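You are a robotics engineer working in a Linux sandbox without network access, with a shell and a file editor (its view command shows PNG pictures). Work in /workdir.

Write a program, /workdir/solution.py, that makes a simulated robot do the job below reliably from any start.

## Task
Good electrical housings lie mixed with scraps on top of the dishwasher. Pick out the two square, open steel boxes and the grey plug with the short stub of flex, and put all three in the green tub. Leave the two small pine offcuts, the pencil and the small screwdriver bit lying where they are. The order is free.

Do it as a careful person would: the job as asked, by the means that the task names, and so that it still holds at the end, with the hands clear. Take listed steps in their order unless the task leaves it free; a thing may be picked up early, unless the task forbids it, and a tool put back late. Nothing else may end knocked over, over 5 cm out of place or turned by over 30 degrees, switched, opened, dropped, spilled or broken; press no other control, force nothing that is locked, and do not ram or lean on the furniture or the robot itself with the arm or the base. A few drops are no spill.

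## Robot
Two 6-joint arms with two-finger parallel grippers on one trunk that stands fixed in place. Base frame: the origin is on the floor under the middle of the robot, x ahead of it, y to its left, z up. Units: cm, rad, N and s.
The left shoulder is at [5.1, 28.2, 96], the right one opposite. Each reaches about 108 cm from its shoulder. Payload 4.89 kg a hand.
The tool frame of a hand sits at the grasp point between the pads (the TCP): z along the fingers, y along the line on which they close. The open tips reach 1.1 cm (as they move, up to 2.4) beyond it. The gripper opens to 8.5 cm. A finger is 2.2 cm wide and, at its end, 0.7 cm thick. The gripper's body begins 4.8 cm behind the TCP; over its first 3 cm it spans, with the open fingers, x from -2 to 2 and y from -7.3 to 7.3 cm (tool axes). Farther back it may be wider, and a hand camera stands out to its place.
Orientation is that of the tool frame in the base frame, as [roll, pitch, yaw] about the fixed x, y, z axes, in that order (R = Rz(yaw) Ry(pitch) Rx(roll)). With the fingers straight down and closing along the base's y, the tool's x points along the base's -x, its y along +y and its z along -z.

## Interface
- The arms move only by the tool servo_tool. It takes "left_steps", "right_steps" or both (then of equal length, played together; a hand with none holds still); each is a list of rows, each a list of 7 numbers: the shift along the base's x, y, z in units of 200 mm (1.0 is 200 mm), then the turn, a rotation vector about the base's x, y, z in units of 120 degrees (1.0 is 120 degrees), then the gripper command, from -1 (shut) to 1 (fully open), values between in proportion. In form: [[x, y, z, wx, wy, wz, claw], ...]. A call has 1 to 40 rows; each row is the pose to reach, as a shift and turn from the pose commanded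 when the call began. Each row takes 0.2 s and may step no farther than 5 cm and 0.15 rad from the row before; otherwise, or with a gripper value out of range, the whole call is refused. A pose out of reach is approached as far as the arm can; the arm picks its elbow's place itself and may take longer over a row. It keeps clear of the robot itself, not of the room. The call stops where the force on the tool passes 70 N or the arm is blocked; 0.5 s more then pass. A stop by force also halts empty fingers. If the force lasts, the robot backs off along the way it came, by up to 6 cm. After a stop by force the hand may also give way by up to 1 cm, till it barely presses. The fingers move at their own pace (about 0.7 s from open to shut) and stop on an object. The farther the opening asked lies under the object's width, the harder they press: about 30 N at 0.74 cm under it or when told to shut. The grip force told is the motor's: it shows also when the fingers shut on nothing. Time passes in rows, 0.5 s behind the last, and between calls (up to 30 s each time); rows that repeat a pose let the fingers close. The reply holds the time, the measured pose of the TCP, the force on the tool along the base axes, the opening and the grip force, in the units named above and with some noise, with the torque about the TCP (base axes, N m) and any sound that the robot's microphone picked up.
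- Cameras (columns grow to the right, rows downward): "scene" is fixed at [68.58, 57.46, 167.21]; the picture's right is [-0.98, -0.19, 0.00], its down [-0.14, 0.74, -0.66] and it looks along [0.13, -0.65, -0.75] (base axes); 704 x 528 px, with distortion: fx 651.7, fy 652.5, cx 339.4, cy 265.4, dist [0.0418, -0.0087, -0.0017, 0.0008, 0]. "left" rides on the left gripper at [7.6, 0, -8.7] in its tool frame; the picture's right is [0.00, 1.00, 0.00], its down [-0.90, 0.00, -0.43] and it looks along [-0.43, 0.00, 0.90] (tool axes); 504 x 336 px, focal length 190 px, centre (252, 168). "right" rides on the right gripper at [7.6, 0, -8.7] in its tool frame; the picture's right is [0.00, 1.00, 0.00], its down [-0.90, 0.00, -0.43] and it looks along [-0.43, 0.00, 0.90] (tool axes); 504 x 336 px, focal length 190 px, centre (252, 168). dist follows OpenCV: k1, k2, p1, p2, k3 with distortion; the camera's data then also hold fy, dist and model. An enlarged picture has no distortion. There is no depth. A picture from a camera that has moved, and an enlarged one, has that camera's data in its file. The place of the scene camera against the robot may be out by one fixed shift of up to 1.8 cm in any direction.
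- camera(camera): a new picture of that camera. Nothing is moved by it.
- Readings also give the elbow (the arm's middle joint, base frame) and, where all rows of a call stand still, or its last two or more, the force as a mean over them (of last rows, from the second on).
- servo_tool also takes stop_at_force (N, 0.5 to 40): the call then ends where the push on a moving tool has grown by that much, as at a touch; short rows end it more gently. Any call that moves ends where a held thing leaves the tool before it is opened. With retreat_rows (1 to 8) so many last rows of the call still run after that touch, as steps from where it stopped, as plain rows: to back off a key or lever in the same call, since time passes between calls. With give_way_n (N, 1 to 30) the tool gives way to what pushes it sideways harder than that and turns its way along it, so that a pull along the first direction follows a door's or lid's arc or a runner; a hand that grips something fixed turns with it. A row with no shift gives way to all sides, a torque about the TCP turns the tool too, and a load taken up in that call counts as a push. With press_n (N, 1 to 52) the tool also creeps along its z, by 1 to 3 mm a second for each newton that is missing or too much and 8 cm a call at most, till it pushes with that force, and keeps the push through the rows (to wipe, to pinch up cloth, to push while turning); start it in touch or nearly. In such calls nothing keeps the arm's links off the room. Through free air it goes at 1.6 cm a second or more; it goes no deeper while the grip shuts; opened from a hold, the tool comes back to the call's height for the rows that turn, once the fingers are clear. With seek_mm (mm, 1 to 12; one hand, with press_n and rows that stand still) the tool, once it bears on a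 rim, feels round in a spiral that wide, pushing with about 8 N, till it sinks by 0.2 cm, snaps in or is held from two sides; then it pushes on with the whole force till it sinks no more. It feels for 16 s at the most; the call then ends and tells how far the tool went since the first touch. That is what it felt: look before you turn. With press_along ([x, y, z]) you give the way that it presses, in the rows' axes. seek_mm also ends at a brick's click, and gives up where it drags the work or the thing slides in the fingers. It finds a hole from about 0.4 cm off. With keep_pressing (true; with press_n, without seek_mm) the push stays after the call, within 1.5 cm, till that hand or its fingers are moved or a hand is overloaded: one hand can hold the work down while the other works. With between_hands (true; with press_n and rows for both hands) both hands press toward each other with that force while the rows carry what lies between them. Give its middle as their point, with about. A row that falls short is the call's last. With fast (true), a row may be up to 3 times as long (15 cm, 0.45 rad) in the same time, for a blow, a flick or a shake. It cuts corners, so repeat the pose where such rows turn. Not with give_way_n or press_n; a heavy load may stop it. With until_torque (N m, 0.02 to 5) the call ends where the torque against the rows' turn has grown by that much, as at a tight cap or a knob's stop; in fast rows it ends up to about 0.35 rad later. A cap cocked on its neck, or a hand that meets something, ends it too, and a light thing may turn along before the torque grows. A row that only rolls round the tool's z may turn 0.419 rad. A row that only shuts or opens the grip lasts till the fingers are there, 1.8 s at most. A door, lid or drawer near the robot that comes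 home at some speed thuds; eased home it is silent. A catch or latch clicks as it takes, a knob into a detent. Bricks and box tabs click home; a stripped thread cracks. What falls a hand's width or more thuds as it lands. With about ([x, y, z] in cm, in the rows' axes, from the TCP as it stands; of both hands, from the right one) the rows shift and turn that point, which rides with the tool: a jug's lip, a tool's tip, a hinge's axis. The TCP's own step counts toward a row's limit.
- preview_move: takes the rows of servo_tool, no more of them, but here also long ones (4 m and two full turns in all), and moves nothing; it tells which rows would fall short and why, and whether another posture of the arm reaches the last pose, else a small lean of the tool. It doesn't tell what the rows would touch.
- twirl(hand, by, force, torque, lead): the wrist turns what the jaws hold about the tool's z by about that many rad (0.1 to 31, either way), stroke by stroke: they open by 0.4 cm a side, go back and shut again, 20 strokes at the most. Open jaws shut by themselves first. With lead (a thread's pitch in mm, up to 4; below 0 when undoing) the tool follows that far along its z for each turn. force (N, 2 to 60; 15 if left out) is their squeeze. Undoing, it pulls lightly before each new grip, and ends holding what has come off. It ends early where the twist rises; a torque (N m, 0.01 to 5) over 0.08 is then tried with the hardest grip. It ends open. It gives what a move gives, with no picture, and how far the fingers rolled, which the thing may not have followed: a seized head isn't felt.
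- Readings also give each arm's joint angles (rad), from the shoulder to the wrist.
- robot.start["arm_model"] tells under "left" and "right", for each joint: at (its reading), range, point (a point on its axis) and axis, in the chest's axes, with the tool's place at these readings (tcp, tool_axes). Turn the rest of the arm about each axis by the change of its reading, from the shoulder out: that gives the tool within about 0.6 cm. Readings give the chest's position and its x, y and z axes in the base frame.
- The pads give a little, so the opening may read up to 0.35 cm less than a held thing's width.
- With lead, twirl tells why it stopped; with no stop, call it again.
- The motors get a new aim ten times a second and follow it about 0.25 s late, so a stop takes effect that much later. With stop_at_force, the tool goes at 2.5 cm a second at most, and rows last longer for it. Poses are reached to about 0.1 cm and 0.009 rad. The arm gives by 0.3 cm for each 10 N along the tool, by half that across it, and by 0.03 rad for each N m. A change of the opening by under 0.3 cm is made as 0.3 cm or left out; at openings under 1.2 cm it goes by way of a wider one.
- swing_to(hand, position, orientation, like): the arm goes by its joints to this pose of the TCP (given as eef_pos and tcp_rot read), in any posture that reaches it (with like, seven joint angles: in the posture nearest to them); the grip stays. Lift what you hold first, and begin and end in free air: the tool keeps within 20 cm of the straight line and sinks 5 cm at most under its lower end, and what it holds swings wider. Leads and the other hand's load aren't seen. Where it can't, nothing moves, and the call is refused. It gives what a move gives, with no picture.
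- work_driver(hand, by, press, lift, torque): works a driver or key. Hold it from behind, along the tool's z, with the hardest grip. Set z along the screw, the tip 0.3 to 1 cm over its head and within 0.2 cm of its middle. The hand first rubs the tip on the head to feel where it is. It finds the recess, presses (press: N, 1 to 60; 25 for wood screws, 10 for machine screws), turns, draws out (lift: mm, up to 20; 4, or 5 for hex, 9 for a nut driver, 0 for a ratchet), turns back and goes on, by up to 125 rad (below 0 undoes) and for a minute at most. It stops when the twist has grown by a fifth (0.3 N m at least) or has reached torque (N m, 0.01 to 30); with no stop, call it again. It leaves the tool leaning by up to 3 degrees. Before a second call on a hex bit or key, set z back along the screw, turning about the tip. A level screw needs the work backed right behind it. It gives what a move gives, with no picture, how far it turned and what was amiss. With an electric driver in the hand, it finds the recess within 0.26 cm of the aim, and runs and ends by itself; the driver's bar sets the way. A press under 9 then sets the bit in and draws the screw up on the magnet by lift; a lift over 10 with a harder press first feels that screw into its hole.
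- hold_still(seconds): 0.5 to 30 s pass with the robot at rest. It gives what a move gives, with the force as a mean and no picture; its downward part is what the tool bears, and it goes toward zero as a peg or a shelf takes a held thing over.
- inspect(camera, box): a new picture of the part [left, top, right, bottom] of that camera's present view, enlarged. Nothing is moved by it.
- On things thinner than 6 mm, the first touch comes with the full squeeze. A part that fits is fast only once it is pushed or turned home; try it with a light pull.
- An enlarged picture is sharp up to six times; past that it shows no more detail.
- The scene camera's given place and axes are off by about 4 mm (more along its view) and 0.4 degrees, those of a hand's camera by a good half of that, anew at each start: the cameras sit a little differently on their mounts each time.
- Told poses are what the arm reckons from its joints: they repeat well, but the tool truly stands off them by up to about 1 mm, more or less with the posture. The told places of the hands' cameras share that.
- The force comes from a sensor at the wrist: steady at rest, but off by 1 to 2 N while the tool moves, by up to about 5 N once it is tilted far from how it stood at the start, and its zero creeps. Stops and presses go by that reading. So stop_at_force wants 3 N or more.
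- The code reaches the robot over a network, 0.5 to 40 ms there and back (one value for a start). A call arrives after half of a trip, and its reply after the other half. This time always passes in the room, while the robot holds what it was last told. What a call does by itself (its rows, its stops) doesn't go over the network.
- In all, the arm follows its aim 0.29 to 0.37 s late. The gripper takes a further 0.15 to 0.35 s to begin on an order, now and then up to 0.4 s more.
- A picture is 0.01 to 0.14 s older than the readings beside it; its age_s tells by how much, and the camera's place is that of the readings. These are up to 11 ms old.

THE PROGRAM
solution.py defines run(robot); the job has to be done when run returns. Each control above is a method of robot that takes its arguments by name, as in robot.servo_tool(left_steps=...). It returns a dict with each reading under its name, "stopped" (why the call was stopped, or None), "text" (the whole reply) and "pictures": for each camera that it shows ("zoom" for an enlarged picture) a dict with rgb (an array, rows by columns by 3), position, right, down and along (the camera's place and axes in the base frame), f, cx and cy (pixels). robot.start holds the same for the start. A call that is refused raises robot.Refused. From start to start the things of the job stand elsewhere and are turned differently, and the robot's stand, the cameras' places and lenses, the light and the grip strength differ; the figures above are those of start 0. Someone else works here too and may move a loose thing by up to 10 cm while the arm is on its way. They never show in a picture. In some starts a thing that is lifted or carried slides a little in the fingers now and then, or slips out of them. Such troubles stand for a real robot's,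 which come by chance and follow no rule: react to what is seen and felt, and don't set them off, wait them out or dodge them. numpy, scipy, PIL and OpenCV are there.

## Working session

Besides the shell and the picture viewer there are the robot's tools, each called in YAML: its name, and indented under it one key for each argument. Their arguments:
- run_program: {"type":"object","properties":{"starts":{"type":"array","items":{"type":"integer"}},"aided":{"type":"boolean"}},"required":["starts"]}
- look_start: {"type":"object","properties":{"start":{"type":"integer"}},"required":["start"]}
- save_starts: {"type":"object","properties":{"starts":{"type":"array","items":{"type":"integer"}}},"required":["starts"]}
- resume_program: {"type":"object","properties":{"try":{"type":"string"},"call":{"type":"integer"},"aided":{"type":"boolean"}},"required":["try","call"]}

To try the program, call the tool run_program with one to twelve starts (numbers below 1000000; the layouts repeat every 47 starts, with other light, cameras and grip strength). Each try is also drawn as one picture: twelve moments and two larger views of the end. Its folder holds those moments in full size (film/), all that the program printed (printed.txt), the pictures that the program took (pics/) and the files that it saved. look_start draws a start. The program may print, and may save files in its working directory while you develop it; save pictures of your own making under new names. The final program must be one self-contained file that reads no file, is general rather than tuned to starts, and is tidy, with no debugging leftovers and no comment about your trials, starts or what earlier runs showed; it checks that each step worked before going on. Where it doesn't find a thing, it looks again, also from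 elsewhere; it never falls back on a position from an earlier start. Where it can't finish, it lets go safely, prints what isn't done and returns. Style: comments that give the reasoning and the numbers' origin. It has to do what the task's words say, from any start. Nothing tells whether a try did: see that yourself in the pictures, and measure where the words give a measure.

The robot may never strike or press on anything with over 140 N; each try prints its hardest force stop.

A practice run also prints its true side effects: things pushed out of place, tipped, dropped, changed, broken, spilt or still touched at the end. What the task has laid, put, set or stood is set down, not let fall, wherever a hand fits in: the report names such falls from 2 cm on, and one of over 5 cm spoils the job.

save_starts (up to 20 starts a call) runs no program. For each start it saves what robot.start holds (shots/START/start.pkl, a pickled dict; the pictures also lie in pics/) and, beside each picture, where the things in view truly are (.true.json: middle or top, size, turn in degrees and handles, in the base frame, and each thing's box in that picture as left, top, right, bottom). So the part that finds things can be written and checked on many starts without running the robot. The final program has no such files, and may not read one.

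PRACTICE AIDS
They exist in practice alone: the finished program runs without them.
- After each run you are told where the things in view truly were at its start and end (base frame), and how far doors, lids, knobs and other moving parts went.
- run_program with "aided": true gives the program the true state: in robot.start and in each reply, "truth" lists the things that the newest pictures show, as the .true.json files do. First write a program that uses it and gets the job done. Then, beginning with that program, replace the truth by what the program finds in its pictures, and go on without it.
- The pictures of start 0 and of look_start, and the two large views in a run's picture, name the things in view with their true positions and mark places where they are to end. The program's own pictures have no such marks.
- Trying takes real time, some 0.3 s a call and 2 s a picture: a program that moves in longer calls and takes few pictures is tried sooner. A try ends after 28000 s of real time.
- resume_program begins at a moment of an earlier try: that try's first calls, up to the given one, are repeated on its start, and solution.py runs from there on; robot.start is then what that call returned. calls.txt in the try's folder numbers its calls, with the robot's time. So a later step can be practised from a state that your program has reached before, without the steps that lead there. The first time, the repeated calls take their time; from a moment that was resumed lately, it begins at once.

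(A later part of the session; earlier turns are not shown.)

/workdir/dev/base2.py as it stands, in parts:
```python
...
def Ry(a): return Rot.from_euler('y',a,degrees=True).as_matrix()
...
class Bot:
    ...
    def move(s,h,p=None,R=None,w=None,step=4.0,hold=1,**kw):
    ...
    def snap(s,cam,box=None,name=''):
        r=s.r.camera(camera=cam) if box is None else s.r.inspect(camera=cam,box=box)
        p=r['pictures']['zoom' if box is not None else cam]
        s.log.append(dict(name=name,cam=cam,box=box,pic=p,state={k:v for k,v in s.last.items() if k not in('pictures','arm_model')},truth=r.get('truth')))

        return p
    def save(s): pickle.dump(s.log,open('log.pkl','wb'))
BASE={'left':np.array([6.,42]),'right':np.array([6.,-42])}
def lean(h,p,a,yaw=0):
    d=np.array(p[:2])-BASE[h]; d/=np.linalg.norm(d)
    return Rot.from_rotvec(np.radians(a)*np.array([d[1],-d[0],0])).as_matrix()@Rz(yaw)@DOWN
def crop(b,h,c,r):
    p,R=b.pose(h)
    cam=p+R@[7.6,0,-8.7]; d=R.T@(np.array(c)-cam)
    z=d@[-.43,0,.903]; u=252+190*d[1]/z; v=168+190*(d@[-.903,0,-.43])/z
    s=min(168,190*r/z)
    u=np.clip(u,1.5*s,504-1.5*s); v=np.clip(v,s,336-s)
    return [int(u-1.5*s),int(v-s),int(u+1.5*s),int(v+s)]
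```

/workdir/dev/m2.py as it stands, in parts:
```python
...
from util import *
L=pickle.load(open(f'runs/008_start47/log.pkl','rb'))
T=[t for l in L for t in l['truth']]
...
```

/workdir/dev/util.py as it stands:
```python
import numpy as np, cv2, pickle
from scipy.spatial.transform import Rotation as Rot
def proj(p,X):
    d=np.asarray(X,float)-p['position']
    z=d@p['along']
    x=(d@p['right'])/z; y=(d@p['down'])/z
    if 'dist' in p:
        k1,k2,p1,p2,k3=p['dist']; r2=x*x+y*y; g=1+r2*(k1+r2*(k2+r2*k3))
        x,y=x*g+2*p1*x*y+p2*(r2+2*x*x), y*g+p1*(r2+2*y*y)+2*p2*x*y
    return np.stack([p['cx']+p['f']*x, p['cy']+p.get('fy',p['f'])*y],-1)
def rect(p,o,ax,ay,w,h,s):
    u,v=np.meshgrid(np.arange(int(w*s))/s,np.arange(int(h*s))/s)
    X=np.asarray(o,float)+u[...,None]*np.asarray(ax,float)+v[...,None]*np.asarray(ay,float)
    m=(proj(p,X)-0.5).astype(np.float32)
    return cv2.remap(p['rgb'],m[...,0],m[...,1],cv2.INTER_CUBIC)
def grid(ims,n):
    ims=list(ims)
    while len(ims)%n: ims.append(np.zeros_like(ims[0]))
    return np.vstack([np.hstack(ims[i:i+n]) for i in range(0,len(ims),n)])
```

View /workdir/dev/v.png

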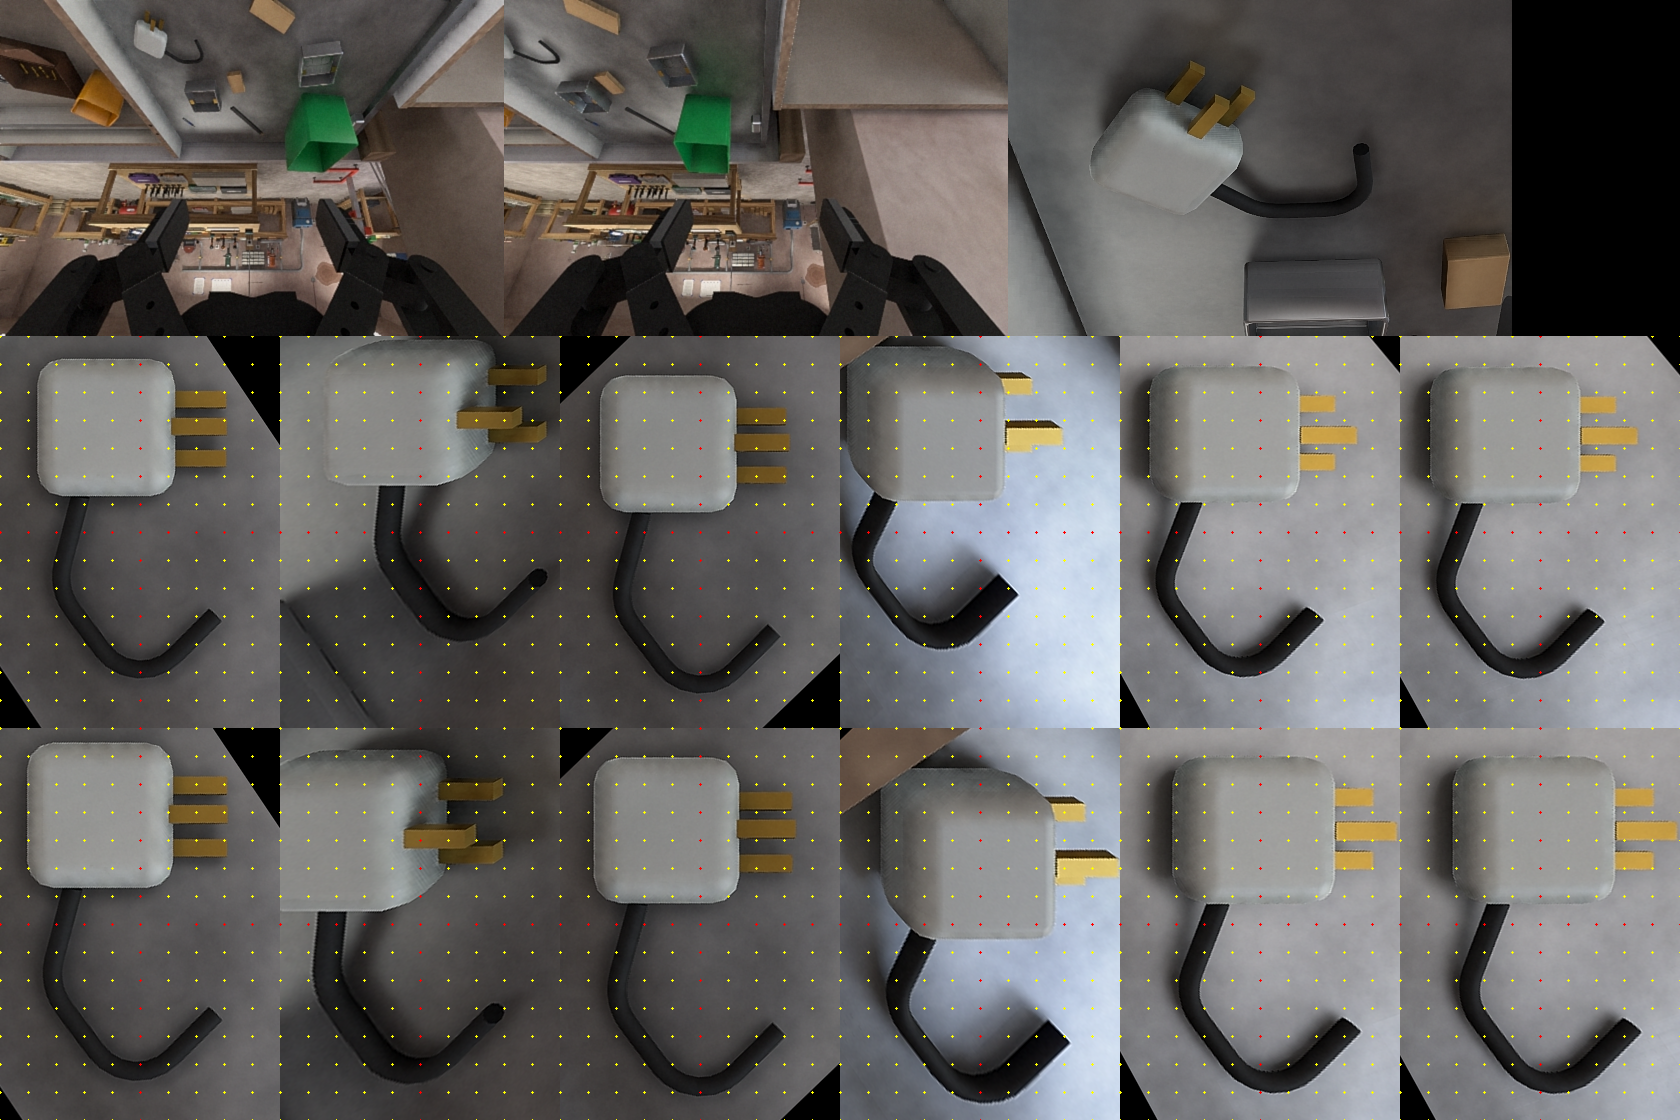

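```bash
cd /workdir; cat > dev/study.py <<'EOF'
import numpy as np, json, itertools, math, sys
from scipy.spatial.transform import Rotation as Rot
from scipy.optimize import differential_evolution
DOWN=np.array([[-1.,0,0],[0,1,0],[0,0,-1]])
def line(a,b,s=0.7):
    a=np.array(a,float);b=np.array(b,float); return np.linspace(a,b,int(np.linalg.norm(b-a)/s)+2)
def prism(poly,half,axis):
    P=[]
    for i in range(len(poly)):
        a,b=poly[i-1],poly[i]
        for s in(-half,half): P.append(line([s,*a],[s,*b]))
        P.append(line([-half,*b],[half,*b]))
    P=np.vstack(P); P[:,2]*=-1
    return P if axis=='x' else P[:,[1,0,2]]
def hand(w):
    y=w/2+.75; b=7.6-math.sqrt(5.7**2-(y-1.27)**2); tip=b-4.4
    ey,eb=np.interp(w,[0,5,8.5],[6.2,6.85,6.85]),np.interp(w,[0,5,8.5],[6.2,7.5,8.6])
    F=[prism([(w/2,tip),(w/2+.7,tip),(w/2+1.25,tip+.6),(w/2+1.25,b-.6),(w/2,b-.6)],1.1,'x'),
       prism([(y,b-.6),(y+2.2,b-.05),(y+2.45,b+.5),(ey,eb-.3),(ey-.3,eb+.6),(3.7,10.1)],1.35,'x'),
       prism([(y+.6,b+.8),(y-.6,b+.8),(0.6,7.6),(2,8.2)],1.95,'x')]
    F=np.vstack(F)
    P=[F,F*[1,-1,1],prism([(-2,4.8),(2,4.8),(4.2,8),(3.7,10.1),(-3.7,10.1),(-4.2,8)],1.5,'x'),
       prism([(-3.3,8.25),(-5.45,8.25),(-5.45,11.9),(-3.3,11.9)],1.7,'y'),
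       prism([(8.6,8.25),(9.6,10.3),(7.35,11.4),(6.45,9.35)],1.3,'y'),
       prism([(6.9,10.2),(3.7,11.3),(3.7,12.3),(7.3,11.1)],.6,'y')]
    a=np.arange(20)*np.pi/10
    for b in (10.1,11,12,13,14,15,16.5,18,20): P.append(np.c_[3.75*np.cos(a),3.75*np.sin(a),np.full(20,-b)])
    return np.unique(np.round(np.vstack(P),2),axis=0)
def slack(p,R,side=-1):
    z=R[...,:,2]; W=p-24.2*z; d=W[...,:2]-[6,-42*side]; r=np.hypot(d[...,0],d[...,1])
    az=np.arctan2(d[...,1],d[...,0])-side*np.arcsin(13.4/r)
    n=np.stack([-np.sin(az),np.cos(az),0*az],-1); u=np.cross(z,n); u/=np.linalg.norm(u,axis=-1,keepdims=True)
    rho=np.sqrt(r*r-13.4**2)-10*(u[...,0]*np.cos(az)+u[...,1]*np.sin(az))
    return 81.7-np.hypot(rho,W[...,2]-10*u[...,2]-96)
H=hand(1.2); print(len(H))
BOX=np.array(list(itertools.product((-3.6,3.6),(-3.6,3.6),(-1.75,1.75))))
def study(c,yaw,m,maxtilt,fam):
    T=Rot.from_euler('z',yaw,degrees=True).as_matrix()
    def f(v,info=False):
        v=np.atleast_2d(v.T)
        x,y,byaw,tx,ty,pitch,u,dz=v.T
        Rb=(Rot.from_rotvec(np.radians(np.c_[tx,ty,0*tx]))*Rot.from_euler('z',byaw+fam[0],degrees=True)).as_matrix()
        Rg=Rot.from_euler('y',pitch,degrees=True).as_matrix()@DOWN
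        dep=1.5
        pg=np.c_[u,0*u+3.45*fam[1],0*u+1.75-dep]-2.45*Rg[:,:,2]
        pen=np.maximum(0,np.abs(u+np.tan(np.radians(pitch))*dep)+1.1/np.cos(np.radians(pitch))-2.8)*10
        R=Rb@Rg; cb=np.c_[x,y,0*x]; p=cb+np.einsum('nij,nj->ni',Rb,pg)
        hp=np.einsum('nij,kj->nki',R,H)+p[:,None]
        bp=np.einsum('nij,kj->nki',Rb,BOX)+cb[:,None]
        ax,ay=np.abs(hp[...,0]),np.abs(hp[...,1])
        wall=(ax<8.5+m)&(ay<6+m)&~((ax<8.1-m)&(ay<5.6-m))
        z=np.where(wall,95.7+.3-hp[...,2],0).max(1)
        z=np.maximum(z,81.6-bp[...,2].min(1))+dz
        pen+=10*np.maximum(0,np.abs(bp[...,0]).max(1)-8.1+m)+10*np.maximum(0,np.abs(bp[...,1]).max(1)-5.6+m)
        P=p@T.T+[c[0],c[1],0]; P[:,2]+=z
        s=slack(P,T@R); pen+=5*np.maximum(0,.7-s)
        tilt=np.hypot(tx,ty); pen+=np.maximum(0,tilt-maxtilt)+.01*tilt
        if info: return f'drop {z[0]-83.35:.1f} pen {pen[0]:.1f} fam {fam} xy {x[0]:.1f},{y[0]:.1f} byaw {byaw[0]:.0f} tilt {tx[0]:.0f},{ty[0]:.0f} pitch {pitch[0]:.0f} u {u[0]:.1f} slack {s[0]:.1f} lean {np.degrees(np.arccos(-R[0,2,2])):.0f}'
        return z-83.35+pen
    r=differential_evolution(f,[(-4.5,4.5),(-2,2),(-45,45),(-maxtilt,maxtilt),(-maxtilt,maxtilt),(-45,45),(-1.8,1.8),(0,1)],vectorized=True,updating='deferred',popsize=12,maxiter=120,seed=0,polish=False,tol=1e-3)
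    return r.fun,f(r.x,True)
if __name__=='__main__':
  for s in map(int,sys.argv[1:]):
    t=[t for t in json.load(open(f'shots/{s}/pics/000_scene.true.json'))['things'] if 'tub' in t['name']][0]
    print(s,t['centre'],t['yaw'])
    for mt in (15,45):
        res=sorted(study(t['centre'],t['yaw'],.6,mt,(a,b)) for a in (0,90,180,270) for b in (-1,1))
        for r in res[:2]: print('   ',mt,r[1],flush=True)
EOF
export OMP_NUM_THREADS=1; (python3 dev/study.py 0 1 2 4 > dev/s1.txt &  python3 dev/study.py 6 12 14 19 > dev/s2.txt; wait); cat dev/s1.txt dev/s2.txt
```

```text
802
0 [102.1, 16.9, 88.4] -7.0
    15 drop 2.0 pen 1.1 fam (270, 1) xy -1.9,-0.3 byaw 20 tilt 5,-15 pitch -23 u 1.8 slack 0.7 lean 28
    15 drop 4.4 pen 0.1 fam (90, -1) xy -1.7,0.0 byaw 27 tilt 6,-14 pitch 22 u -1.6 slack 0.7 lean 27
    45 drop 1.2 pen 0.2 fam (270, 1) xy -1.4,-0.0 byaw 24 tilt 8,-18 pitch -16 u 1.5 slack 1.1 lean 26
    45 drop 1.2 pen 0.2 fam (90, -1) xy -1.1,-0.0 byaw -23 tilt -9,-20 pitch -19 u 1.7 slack 0.7 lean 29
1 [93.1, 10.0, 88.4] 91.0
    15 drop 0.0 pen 0.0 fam (270, -1) xy 3.0,1.0 byaw -3 tilt -0,-0 pitch -8 u 1.5 slack 1.6 lean 8
    15 drop 0.0 pen 0.0 fam (270, 1) xy -3.0,0.8 byaw -9 tilt -0,-0 pitch -1 u -1.5 slack 1.2 lean 1
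    45 drop 0.0 pen 0.0 fam (270, -1) xy 2.7,0.7 byaw -0 tilt 0,-0 pitch -8 u 1.2 slack 1.5 lean 8
    45 drop 0.0 pen 0.0 fam (270, 1) xy -3.1,0.8 byaw 3 tilt 0,-0 pitch -8 u 1.4 slack 1.8 lean 8
2 [99.7, 15.9, 88.4] 29.0
    15 drop 0.5 pen 0.1 fam (270, 1) xy -3.2,1.1 byaw 0 tilt 0,-8 pitch -10 u -0.0 slack 0.7 lean 13
    15 drop 1.2 pen 0.1 fam (270, -1) xy 2.5,0.8 byaw 3 tilt -13,-1 pitch -5 u 1.2 slack 0.7 lean 18
    45 drop 0.5 pen 0.1 fam (270, 1) xy -3.0,0.4 byaw 3 tilt 1,-8 pitch -11 u -0.6 slack 0.7 lean 13
    45 drop 1.1 pen 0.2 fam (90, -1) xy -1.6,-1.0 byaw 0 tilt -1,-19 pitch 11 u -1.8 slack 0.7 lean 22
4 [104.1, 16.8, 88.4] 174.0
    15 drop 5.8 pen 0.1 fam (0, 1) xy 2.9,-0.9 byaw 1 tilt 15,-3 pitch 19 u 1.0 slack 0.9 lean 21
    15 drop 5.8 pen 0.1 fam (180, -1) xy 2.5,-0.8 byaw -4 tilt 14,-5 pitch -21 u -0.9 slack 0.7 lean 22
    45 drop 1.4 pen 0.3 fam (90, 1) xy 0.6,0.1 byaw 20 tilt -9,24 pitch -19 u 1.4 slack 0.7 lean 32
    45 drop 1.6 pen 0.3 fam (270, -1) xy 0.3,0.8 byaw 6 tilt -3,31 pitch 10 u -1.5 slack 0.7 lean 32
802
6 [101.4, 19.7, 88.4] 26.0
    15 drop 0.7 pen 0.1 fam (270, 1) xy -2.9,0.7 byaw 3 tilt 1,-11 pitch -11 u -0.2 slack 0.8 lean 15
    15 drop 1.8 pen 0.1 fam (270, -1) xy 3.3,0.8 byaw 4 tilt -13,-6 pitch -5 u 1.2 slack 0.8 lean 19
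    45 drop 0.7 pen 0.1 fam (270, 1) xy -2.9,-0.1 byaw 3 tilt -0,-11 pitch -10 u -1.0 slack 0.8 lean 15
    45 drop 1.2 pen 0.3 fam (90, -1) xy -1.3,-1.4 byaw -0 tilt -0,-22 pitch 12 u -1.8 slack 0.8 lean 25
12 [105.6, 17.1, 88.4] 15.0
    15 drop 5.7 pen 0.1 fam (90, -1) xy -1.5,-0.1 byaw 24 tilt 4,-14 pitch 31 u -1.8 slack 0.7 lean 36
    15 drop 6.1 pen 0.1 fam (0, -1) xy -2.5,0.8 byaw -5 tilt -14,5 pitch -25 u -0.6 slack 0.7 lean 25
    45 drop 1.8 pen 0.4 fam (270, 1) xy 0.7,-0.6 byaw -6 tilt -4,-37 pitch -11 u 0.5 slack 0.7 lean 39
    45 drop 2.5 pen 0.4 fam (90, -1) xy 0.3,-0.3 byaw -16 tilt 1,-39 pitch 12 u 1.3 slack 0.7 lean 37
14 [95.0, 10.9, 88.4] 0.0
    15 drop 0.2 pen 0.0 fam (270, 1) xy -3.7,0.3 byaw 1 tilt 0,-4 pitch -7 u -1.4 slack 0.7 lean 8
    15 drop 0.3 pen 0.0 fam (270, -1) xy 3.1,1.0 byaw 6 tilt 1,-4 pitch -9 u 1.3 slack 0.7 lean 9
    45 drop 0.3 pen 0.0 fam (270, 1) xy -3.4,-0.1 byaw 6 tilt 0,-4 pitch -6 u -1.4 slack 0.8 lean 8
    45 drop 0.3 pen 0.0 fam (270, -1) xy 3.2,0.6 byaw 8 tilt 1,-4 pitch -7 u 0.2 slack 0.8 lean 8
19 [102.1, 14.7, 88.4] -90.0
    15 drop 1.1 pen 0.1 fam (90, -1) xy -3.3,-1.0 byaw 0 tilt 11,-7 pitch -10 u 1.7 slack 0.7 lean 22
    15 drop 1.5 pen 0.1 fam (90, 1) xy 1.9,-0.2 byaw -0 tilt 14,3 pitch -11 u 1.7 slack 0.7 lean 25
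    45 drop 1.3 pen 0.1 fam (90, -1) xy -2.7,-0.8 byaw 1 tilt 11,-8 pitch -11 u 1.7 slack 0.7 lean 23
    45 drop 1.4 pen 0.2 fam (90, 1) xy 2.3,-0.1 byaw 1 tilt 21,2 pitch -4 u 1.8 slack 0.9 lean 25
```

```bash
cd /workdir; cat > dev/study2.py <<'EOF'
import re,sys
src=open('dev/study.py').read().split("if __name__")[0]
src=src.replace("x,y,byaw,tx,ty,pitch,u,dz=v.T","x,y,byaw,tx,ty,dz=v.T; pitch=0*x+fam[2]; u=0*x+fam[3]").replace("(-45,45),(-1.8,1.8),(0,1)","(0,1)").replace("maxiter=120","maxiter=70")
exec(src)
for s in map(int,sys.argv[1:]):
    t=[t for t in json.load(open(f'shots/{s}/pics/000_scene.true.json'))['things'] if 'tub' in t['name']][0]
    print(s,t['centre'],t['yaw'])
    for b in (-1,1):
      for pitch in (-15,0,15):
        res=sorted(study(t['centre'],t['yaw'],.6,45,(a,b,pitch,0)) for a in (90,270))
        print('   ',res[0][1],flush=True)
EOF
export OMP_NUM_THREADS=1; (python3 dev/study2.py 0 1 4 > dev/s1.txt &  python3 dev/study2.py 12 13 19 > dev/s2.txt; wait); cat dev/s1.txt dev/s2.txt | cut -c1-110
```

```text
802
0 [102.1, 16.9, 88.4] -7.0
    drop 1.3 pen 0.2 fam (90, -1, -15, 0) xy -0.4,0.2 byaw -20 tilt -8,-22 pitch -15 u 0.0 slack 0.7 lean 28
    drop 1.4 pen 0.2 fam (90, -1, 0, 0) xy -0.9,-0.6 byaw -2 tilt -1,-25 pitch 0 u 0.0 slack 0.7 lean 25
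    drop 2.1 pen 0.3 fam (90, -1, 15, 0) xy -0.9,0.9 byaw -1 tilt 13,-25 pitch 15 u 0.0 slack 0.8 lean 25
    drop 1.1 pen 0.2 fam (270, 1, -15, 0) xy -1.2,-0.3 byaw 16 tilt 5,-19 pitch -15 u 0.0 slack 0.7 lean 24
    drop 1.3 pen 0.2 fam (270, 1, 0, 0) xy -1.1,1.2 byaw -2 tilt -1,-24 pitch 0 u 0.0 slack 0.7 lean 24
    drop 1.9 pen 0.3 fam (270, 1, 15, 0) xy -0.2,0.0 byaw -24 tilt -19,-20 pitch 15 u 0.0 slack 0.9 lean 27
1 [93.1, 10.0, 88.4] 91.0
    drop 0.3 pen 0.0 fam (270, -1, -15, 0) xy 2.6,-0.8 byaw 5 tilt 4,1 pitch -15 u 0.0 slack 2.1 lean 11
    drop 0.1 pen 0.0 fam (270, -1, 0, 0) xy 3.8,1.3 byaw -0 tilt -2,0 pitch 0 u 0.0 slack 0.8 lean 2
    drop 1.0 pen 0.2 fam (270, -1, 15, 0) xy 3.3,0.5 byaw -9 tilt -18,3 pitch 15 u 0.0 slack 0.7 lean 3
    drop 0.3 pen 0.0 fam (270, 1, -15, 0) xy -2.9,-1.2 byaw 1 tilt 4,-0 pitch -15 u 0.0 slack 2.5 lean 11
    drop 0.1 pen 0.0 fam (270, 1, 0, 0) xy -2.4,0.6 byaw 13 tilt -1,0 pitch 0 u 0.0 slack 0.7 lean 1
    drop 1.0 pen 0.2 fam (270, 1, 15, 0) xy -2.4,0.0 byaw 20 tilt -16,-5 pitch 15 u 0.0 slack 0.8 lean 2
4 [104.1, 16.8, 88.4] 174.0
    drop 1.6 pen 0.3 fam (270, -1, -15, 0) xy -0.4,-0.0 byaw -25 tilt 13,28 pitch -15 u 0.0 slack 0.7 lean 34
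    drop 1.7 pen 0.3 fam (270, -1, 0, 0) xy -0.1,1.1 byaw -4 tilt 2,32 pitch 0 u 0.0 slack 0.7 lean 33
    drop 2.2 pen 0.3 fam (270, -1, 15, 0) xy -0.4,0.0 byaw 26 tilt -21,28 pitch 15 u 0.0 slack 0.8 lean 35
    drop 1.5 pen 0.3 fam (90, 1, -15, 0) xy -0.0,-0.0 byaw 23 tilt -10,25 pitch -15 u 0.0 slack 0.8 lean 31
    drop 1.6 pen 0.3 fam (90, 1, 0, 0) xy 0.0,-0.6 byaw -11 tilt 6,31 pitch 0 u 0.0 slack 0.7 lean 31
    drop 2.1 pen 0.3 fam (90, 1, 15, 0) xy -0.7,0.0 byaw -27 tilt 21,26 pitch 15 u 0.0 slack 0.7 lean 34
802
12 [105.6, 17.1, 88.4] 15.0
    drop 2.9 pen 0.4 fam (90, -1, -15, 0) xy 0.2,0.0 byaw -31 tilt -30,-25 pitch -15 u 0.0 slack 0.8 lean 37
    drop 2.8 pen 0.4 fam (90, -1, 0, 0) xy 0.3,-0.0 byaw -27 tilt -16,-34 pitch 0 u 0.0 slack 0.8 lean 37
    drop 2.8 pen 0.4 fam (90, -1, 15, 0) xy 0.4,0.2 byaw -22 tilt -1,-40 pitch 15 u 0.0 slack 0.8 lean 37
    drop 1.9 pen 0.3 fam (270, 1, -15, 0) xy 0.3,-0.5 byaw 5 tilt 4,-34 pitch -15 u 0.0 slack 0.7 lean 37
    drop 1.8 pen 0.4 fam (270, 1, 0, 0) xy 0.4,-0.1 byaw -22 tilt -14,-34 pitch 0 u 0.0 slack 0.7 lean 37
    drop 2.3 pen 0.4 fam (270, 1, 15, 0) xy 2.2,0.0 byaw -31 tilt -27,-34 pitch 15 u 0.0 slack 0.7 lean 44
13 [98.1, 7.4, 88.4] 84.0
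    drop 0.9 pen 0.1 fam (270, -1, -15, 0) xy 3.1,0.5 byaw -1 tilt 1,10 pitch -15 u 0.0 slack 0.7 lean 17
    drop 1.2 pen 0.2 fam (270, -1, 0, 0) xy 3.6,-0.2 byaw -2 tilt -16,4 pitch 0 u 0.0 slack 0.7 lean 17
    drop 1.7 pen 0.3 fam (270, -1, 15, 0) xy 3.9,-0.2 byaw -0 tilt -32,-0 pitch 15 u 0.0 slack 0.7 lean 17
    drop 1.3 pen 0.0 fam (270, 1, -15, 0) xy -2.4,0.1 byaw -1 tilt -1,0 pitch -15 u 0.0 slack 0.7 lean 16
    drop 1.2 pen 0.2 fam (270, 1, 0, 0) xy -2.8,-0.2 byaw -0 tilt -18,-1 pitch 0 u 0.0 slack 0.9 lean 18
    drop 1.7 pen 0.3 fam (270, 1, 15, 0) xy -2.5,-0.3 byaw 1 tilt -32,-0 pitch 15 u 0.0 slack 0.7 lean 17
19 [102.1, 14.7, 88.4] -90.0
    drop 1.5 pen 0.1 fam (90, -1, -15, 0) xy -2.5,0.5 byaw 0 tilt 5,-12 pitch -15 u 0.0 slack 0.7 lean 23
    drop 1.7 pen 0.2 fam (90, -1, 0, 0) xy -3.2,0.8 byaw -0 tilt 20,-9 pitch 0 u 0.0 slack 0.7 lean 22
    drop 2.1 pen 0.4 fam (90, -1, 15, 0) xy -3.6,1.0 byaw 1 tilt 37,-4 pitch 15 u 0.0 slack 0.7 lean 22
    drop 1.9 pen 0.1 fam (90, 1, -15, 0) xy 2.6,0.9 byaw -1 tilt 7,-2 pitch -15 u 0.0 slack 0.7 lean 22
    drop 1.9 pen 0.2 fam (90, 1, 0, 0) xy 2.7,0.9 byaw -1 tilt 22,-2 pitch 0 u 0.0 slack 0.7 lean 22
    drop 1.9 pen 0.4 fam (90, 1, 15, 0) xy 2.6,0.9 byaw -1 tilt 37,-2 pitch 15 u 0.0 slack 0.7 lean 22
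```

```bash
cd /workdir; cat dev/base2.py > solution.py; cat >> solution.py <<'EOF'
def run(robot):
    b=Bot(robot)
    T=robot.start['truth']
    rng=np.random.default_rng(int(abs(T[0]['centre'][0]*100)))
    for h,s in (('right',-1),('left',1)):
        for p,a in (([72,17*s,116],4),([88,14*s,113],22)):
            b.move(h,p,Ry(-a)@DOWN)
            b.snap(h,[114,0,450,224] if s<0 else [54,0,390,224],name='survey')
        for t in T:
            if ('box' in t['name'] or 'plug' in t['name']) and t['centre'][1]*s>0:
                c=np.array(t['centre']); d=np.linalg.norm(c[:2]-BASE[h])
                a=np.clip((d-84)*2,0,35)
                R=lean(h,c,a,rng.uniform(-120,120))
                top=c.copy(); top[2]=t['foot_top_z'][1]
                p=top-R[:,2]*(10 if s<0 else 15)
                b.move(h,[75,p[1],108],Ry(-12)@DOWN,w=8.5)
                b.move(h,p,R,w=3 if 'plug' not in t['name'] else 7)
                b.snap(h,crop(b,h,top,12),name=t['name'])
                b.move(h,[75,p[1],110],Ry(-12)@DOWN,w=8.5)
        b.move(h,[48,25*s,118],DOWN)
    b.save()
EOF
rm -f pics/* ; echo
```

```text
(no output)
```

run_program:
  starts: [59,60,61,62,63,64,65,66,52,55,56,58]
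  aided: true

```text
start 59: the program ran to its end; ended at 31 s after 22 calls; force stops 0; side effects: none; picture: runs/009_start59/film.png
truly, at the start (base frame, cm): single steel back box middle [83.9, 12.7, 82.9], turned 83.0 degrees; green tub middle [105.6, 17.1, 88.4], turned 15.0 degrees; single steel back box middle [97.0, -17.9, 82.9], turned -22.0 degrees; plug with a flex stub middle [80.7, -17.4, 82.4], turned 69.0 degrees
truly, at the end (base frame, cm): single steel back box middle [83.9, 12.7, 82.9], turned 83.0 degrees; green tub middle [105.6, 17.1, 88.4], turned 15.0 degrees; single steel back box middle [97.0, -17.9, 82.9], turned -22.0 degrees; plug with a flex stub middle [80.7, -17.4, 82.4], turned 69.0 degrees
truly, parts that move: top peninsula drawer slides from 0 (shut) to 400 (open) mm: 0 at the start, 0 to 0 on the way, 0 at the end; built-in dishwasher program dial turns from 0 (shut) to 240 (open) degrees: 0 at the start, 0 to 0 on the way, 0 at the end

start 60: the program ran to its end; ended at 35 s after 22 calls; force stops 0; side effects: none; picture: runs/009_start60/film.png
truly, at the start (base frame, cm): single steel back box middle [78.4, 4.1, 82.9], turned 101.0 degrees; green tub middle [98.1, 7.4, 88.4], turned 84.0 degrees; single steel back box middle [92.1, -23.7, 82.9], turned -70.0 degrees; plug with a flex stub middle [72.8, -21.4, 82.4], turned -102.0 degrees
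truly, at the end (base frame, cm): single steel back box middle [78.4, 4.1, 82.9], turned 101.0 degrees; green tub middle [98.1, 7.4, 88.4], turned 84.0 degrees; single steel back box middle [92.1, -23.7, 82.9], turned -70.0 degrees; plug with a flex stub middle [72.8, -21.4, 82.4], turned -102.0 degrees
truly, parts that move: top peninsula drawer slides from 0 (shut) to 400 (open) mm: 0 at the start, 0 to 0 on the way, 0 at the end; built-in dishwasher program dial turns from 0 (shut) to 240 (open) degrees: 0 at the start, 0 to 0 on the way, 0 at the end

start 61: the program ran to its end; ended at 34 s after 22 calls; force stops 0; side effects: none; picture: runs/009_start61/film.png
truly, at the start (base frame, cm): single steel back box middle [80.3, 3.2, 82.9], turned -20.0 degrees; green tub middle [95.0, 10.9, 88.4], turned 0.0 degrees; single steel back box middle [91.4, -15.1, 82.9], turned -119.0 degrees; plug with a flex stub middle [75.8, -17.8, 82.4], turned 52.0 degrees
truly, at the end (base frame, cm): single steel back box middle [80.3, 3.2, 82.9], turned -20.0 degrees; green tub middle [95.0, 10.9, 88.4], turned 0.0 degrees; single steel back box middle [91.4, -15.1, 82.9], turned -119.0 degrees; plug with a flex stub middle [75.8, -17.8, 82.4], turned 52.0 degrees
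truly, parts that move: built-in dishwasher program dial turns from 0 (shut) to 240 (open) degrees: 0 at the start, 0 to 0 on the way, 0 at the end

start 62: the program ran to its end; ended at 35 s after 22 calls; force stops 0; side effects: none; picture: runs/009_start62/film.png
truly, at the start (base frame, cm): single steel back box middle [79.4, 22.4, 82.9], turned -97.0 degrees; green tub middle [100.0, 16.4, 88.4], turned 0.0 degrees; single steel back box middle [95.5, -20.9, 82.9], turned 42.0 degrees; plug with a flex stub middle [76.5, -15.3, 82.4], turned -49.0 degrees
truly, at the end (base frame, cm): single steel back box middle [79.4, 22.4, 82.9], turned -97.0 degrees; green tub middle [100.0, 16.4, 88.4], turned 0.0 degrees; single steel back box middle [95.5, -20.9, 82.9], turned 42.0 degrees; plug with a flex stub middle [76.5, -15.3, 82.4], turned -49.0 degrees
truly, parts that move: built-in dishwasher program dial turns from 0 (shut) to 240 (open) degrees: 0 at the start, 0 to 0 on the way, 0 at the end

start 63: the program ran to its end; ended at 37 s after 22 calls; force stops 0; side effects: none; picture: runs/009_start63/film.png
truly, at the start (base frame, cm): single steel back box middle [74.5, 21.2, 82.9], turned 53.0 degrees; green tub middle [100.0, 17.0, 88.4], turned 0.0 degrees; single steel back box middle [106.5, -8.3, 82.9], turned -74.0 degrees; plug with a flex stub middle [73.1, -20.5, 82.4], turned 92.0 degrees
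truly, at the end (base frame, cm): single steel back box middle [74.5, 21.2, 82.9], turned 53.0 degrees; green tub middle [100.0, 17.0, 88.4], turned 0.0 degrees; single steel back box middle [106.5, -8.3, 82.9], turned -74.0 degrees; plug with a flex stub middle [73.1, -20.5, 82.4], turned 92.0 degrees
truly, parts that move: built-in dishwasher program dial turns from 0 (shut) to 240 (open) degrees: 0 at the start, 0 to 0 on the way, 0 at the end; top peninsula drawer slides from 0 (shut) to 400 (open) mm: 0 at the start, 0 to 0 on the way, 0 at the end

start 64: the program ran to its end; ended at 35 s after 22 calls; force stops 0; side effects: none; picture: runs/009_start64/film.png
truly, at the start (base frame, cm): single steel back box middle [77.4, 16.7, 82.9], turned 82.0 degrees; green tub middle [101.6, 17.1, 88.4], turned -178.0 degrees; single steel back box middle [96.2, -16.2, 82.9], turned 164.0 degrees; plug with a flex stub middle [83.5, -16.8, 82.4], turned 34.0 degrees
truly, at the end (base frame, cm): single steel back box middle [77.4, 16.7, 82.9], turned 82.0 degrees; green tub middle [101.6, 17.1, 88.4], turned -178.0 degrees; single steel back box middle [96.2, -16.2, 82.9], turned 164.0 degrees; plug with a flex stub middle [83.5, -16.8, 82.4], turned 34.0 degrees
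truly, parts that move: built-in dishwasher program dial turns from 0 (shut) to 240 (open) degrees: 0 at the start, 0 to 0 on the way, 0 at the end

start 65: the program ran to its end; ended at 32 s after 22 calls; force stops 0; side effects: none; picture: runs/009_start65/film.png
truly, at the start (base frame, cm): single steel back box middle [75.0, 17.3, 82.9], turned 132.0 degrees; green tub middle [94.2, 12.3, 88.4], turned 101.0 degrees; single steel back box middle [89.7, -25.1, 82.9], turned -10.0 degrees; plug with a flex stub middle [73.5, -18.4, 82.4], turned -168.0 degrees
truly, at the end (base frame, cm): single steel back box middle [75.0, 17.3, 82.9], turned 132.0 degrees; green tub middle [94.2, 12.3, 88.4], turned 101.0 degrees; single steel back box middle [89.7, -25.1, 82.9], turned -10.0 degrees; plug with a flex stub middle [73.5, -18.4, 82.4], turned -168.0 degrees
truly, parts that move: top peninsula drawer slides from 0 (shut) to 400 (open) mm: 0 at the start, 0 to 0 on the way, 0 at the end; built-in dishwasher program dial turns from 0 (shut) to 240 (open) degrees: 0 at the start, 0 to 0 on the way, 0 at the end

start 66: the program ran to its end; ended at 32 s after 22 calls; force stops 0; side effects: none; picture: runs/009_start66/film.png
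truly, at the start (base frame, cm): single steel back box middle [81.8, 20.1, 82.9], turned 107.0 degrees; green tub middle [102.1, 14.7, 88.4], turned -90.0 degrees; single steel back box middle [91.0, -13.1, 82.9], turned -160.0 degrees; plug with a flex stub middle [80.0, -24.0, 82.4], turned -169.0 degrees
truly, at the end (base frame, cm): single steel back box middle [81.8, 20.1, 82.9], turned 107.0 degrees; green tub middle [102.1, 14.7, 88.4], turned -90.0 degrees; single steel back box middle [91.0, -13.1, 82.9], turned -160.0 degrees; plug with a flex stub middle [80.0, -24.0, 82.4], turned -169.0 degrees
truly, parts that move: built-in dishwasher program dial turns from 0 (shut) to 240 (open) degrees: 0 at the start, 0 to 0 on the way, 0 at the end; top peninsula drawer slides from 0 (shut) to 400 (open) mm: 0 at the start, 0 to 0 on the way, 0 at the end

start 52: the program ran to its end; ended at 29 s after 22 calls; force stops 0; side effects: none; picture: runs/009_start52/film.png
truly, at the start (base frame, cm): single steel back box middle [72.4, 16.2, 82.9], turned -9.0 degrees; green tub middle [88.6, 13.3, 88.4], turned 146.0 degrees; single steel back box middle [92.1, -23.5, 82.9], turned -75.0 degrees; plug with a flex stub middle [72.8, -24.5, 82.4], turned 85.0 degrees
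truly, at the end (base frame, cm): single steel back box middle [72.4, 16.2, 82.9], turned -9.0 degrees; green tub middle [88.6, 13.3, 88.4], turned 146.0 degrees; single steel back box middle [92.1, -23.5, 82.9], turned -75.0 degrees; plug with a flex stub middle [72.8, -24.5, 82.4], turned 85.0 degrees
truly, parts that move: top peninsula drawer slides from 0 (shut) to 400 (open) mm: 0 at the start, 0 to 0 on the way, 0 at the end; built-in dishwasher program dial turns from 0 (shut) to 240 (open) degrees: 0 at the start, 0 to 0 on the way, 0 at the end

start 55: the program ran to its end; ended at 31 s after 22 calls; force stops 0; side effects: none; picture: runs/009_start55/film.png
truly, at the start (base frame, cm): single steel back box middle [81.0, 6.7, 82.9], turned 5.0 degrees; green tub middle [95.0, 16.3, 88.4], turned 0.0 degrees; single steel back box middle [89.5, -9.6, 82.9], turned 177.0 degrees; plug with a flex stub middle [80.5, -26.6, 82.4], turned 97.0 degrees; pine offcut middle [71.0, 6.3, 81.9], turned 60.0 degrees
truly, at the end (base frame, cm): single steel back box middle [81.0, 6.7, 82.9], turned 5.0 degrees; green tub middle [95.0, 16.3, 88.4], turned 0.0 degrees; single steel back box middle [89.5, -9.6, 82.9], turned 177.0 degrees; plug with a flex stub middle [80.5, -26.6, 82.4], turned 97.0 degrees
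truly, parts that move: built-in dishwasher program dial turns from 0 (shut) to 240 (open) degrees: 0 at the start, 0 to 0 on the way, 0 at the end; top peninsula drawer slides from 0 (shut) to 400 (open) mm: 0 at the start, 0 to 0 on the way, 0 at the end

start 56: the program ran to its end; ended at 39 s after 22 calls; force stops 0; side effects: none; picture: runs/009_start56/film.png
truly, at the start (base frame, cm): single steel back box middle [72.0, 13.3, 82.9], turned -41.0 degrees; green tub middle [87.2, 11.7, 88.4], turned -98.0 degrees; single steel back box middle [88.7, -26.1, 82.9], turned 77.0 degrees; plug with a flex stub middle [74.9, -15.1, 82.4], turned -157.0 degrees
truly, at the end (base frame, cm): single steel back box middle [72.0, 13.3, 82.9], turned -41.0 degrees; green tub middle [87.2, 11.7, 88.4], turned -98.0 degrees; single steel back box middle [88.7, -26.1, 82.9], turned 77.0 degrees; plug with a flex stub middle [74.9, -15.1, 82.4], turned -157.0 degrees
truly, parts that move: built-in dishwasher program dial turns from 0 (shut) to 240 (open) degrees: 0 at the start, 0 to 0 on the way, 0 at the end

start 58: the program ran to its end; ended at 37 s after 22 calls; force stops 0; side effects: none; picture: runs/009_start58/film.png
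truly, at the start (base frame, cm): single steel back box middle [94.2, 14.5, 82.9], turned 108.0 degrees; green tub middle [92.9, -0.5, 88.4], turned -3.0 degrees; single steel back box middle [94.5, -26.7, 82.9], turned 104.0 degrees; plug with a flex stub middle [76.2, -25.2, 82.4], turned -14.0 degrees
truly, at the end (base frame, cm): single steel back box middle [94.2, 14.5, 82.9], turned 108.0 degrees; green tub middle [92.9, -0.5, 88.4], turned -3.0 degrees; single steel back box middle [94.5, -26.7, 82.9], turned 104.0 degrees; plug with a flex stub middle [76.2, -25.2, 82.4], turned -14.0 degrees
truly, parts that move: built-in dishwasher program dial turns from 0 (shut) to 240 (open) degrees: 0 at the start, 0 to 0 on the way, 0 at the end
```

```bash
cd /workdir; cat > dev/m3.py <<'EOF'
import sys,glob;sys.path.insert(0,'dev')
from util import *
V=[]
for f in glob.glob('runs/00[789]_*/log.pkl'):
    L=pickle.load(open(f,'rb'))
    d=[t for l in L for t in l['truth'] if 'dial' in t['name']]
    if not d: continue
    o=np.array(d[0]['centre'])*[1,1,0]+[10,-4.6,0]
    V+=[(l['pic'],o) for l in L if l['name'] in('survey','wall')]
def sweep(axis,lo,hi,a,b):
    s=np.arange(lo,hi,.05); z=np.arange(90,79,-.05); acc=np.zeros((len(z),len(s))); n=acc+1e-3
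    for p,o in V:
        t=np.linspace(a,b,8); S,Z,T=np.meshgrid(s,z,t)
        X=(np.stack([T,S,Z],-1) if axis=='y' else np.stack([S,T,Z],-1))+o
        m=(proj(p,X)-.5).astype(np.float32).reshape(len(z),-1,2)
        g=np.log(p['rgb'].astype(np.float32)+10)
        im=cv2.remap(g,m[...,0],m[...,1],cv2.INTER_LINEAR,borderValue=(np.nan,)*3).reshape(len(z),len(s),8,3)
        e=np.abs(np.gradient(im,axis=1)).mean((2,3)); ok=np.isfinite(e)
        acc+=np.minimum(np.nan_to_num(e),.04); n+=ok
    r=acc/n; r=(255*np.clip(r/.035,0,1)).astype(np.uint8); r=cv2.applyColorMap(r,cv2.COLORMAP_VIRIDIS)
    r=cv2.resize(r,None,fx=1.5,fy=1.5)
    for k in range(int(lo),int(hi)):
        for j in range(80,91): cv2.circle(r,(int((k-lo)*30),int((90-j)*30)),1,(0,0,255),-1)
        if k%2==0: cv2.putText(r,str(k),(int((k-lo)*30)-6,12),0,.4,(255,255,255))
    for j in range(80,90): cv2.putText(r,str(j),(0,int((90-j)*30)+4),0,.4,(255,255,255))
    return r
ims=[sweep('y',-37,-23,3,25),sweep('y',22,36,3,18),sweep('x',-10,4,-20,10),sweep('x',39,53,-25,-5),sweep('y',20,34,31.5,34),sweep('x',26,40,25.3,26.3)]
cv2.imwrite('dev/v.png',grid(ims,3))
# pillar edge: the sight planes of two pictures
L=pickle.load(open('runs/008_start47/log.pkl','rb'))
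W=[l['pic'] for l in L if l['name']=='wall']
S=[pickle.load(open(f'shots/{s}/start.pkl','rb'))['pictures']['scene'] for s in (1,4,8,10)]
def ray(p,u,v): return p['along']+p['right']*(u-p['cx'])/p['f']+p['down']*(v-p['cy'])/p['f']
A=[];b=[]
for p,(u,v),dial in zip(S,[(1152-704,60),(424,100),(498,100),(444,630-528)],[(56.5,3.1)]*4):
    r=ray(p,u,v); n=np.array([-r[1],r[0]]); n/=np.linalg.norm(n); o=p['position'][:2]-np.array(dial)-[10,-4.6]
    print(o,r[:2]/r[1]); 
for p,(u,v) in zip(W,[(392,170),(813-504,170)]):
    r=ray(p,u,v); print(p['position'][:2]-[71.5,3.5],r[:2]/r[0])
EOF
python3 dev/m3.py
```

```text
[  0.96 -59.94] [0.17081405 1.        ]
[ 5.000e-02 -5.461e+01] [0.20996777 1.        ]
[ 16.17 -69.44] [0.04065454 1.        ]
[ 15.15 -64.03] [0.04784864 1.        ]
[-13.02  -3.44] [1.         0.80050554]
[-12.9   26.47] [1.         0.33031006]
```

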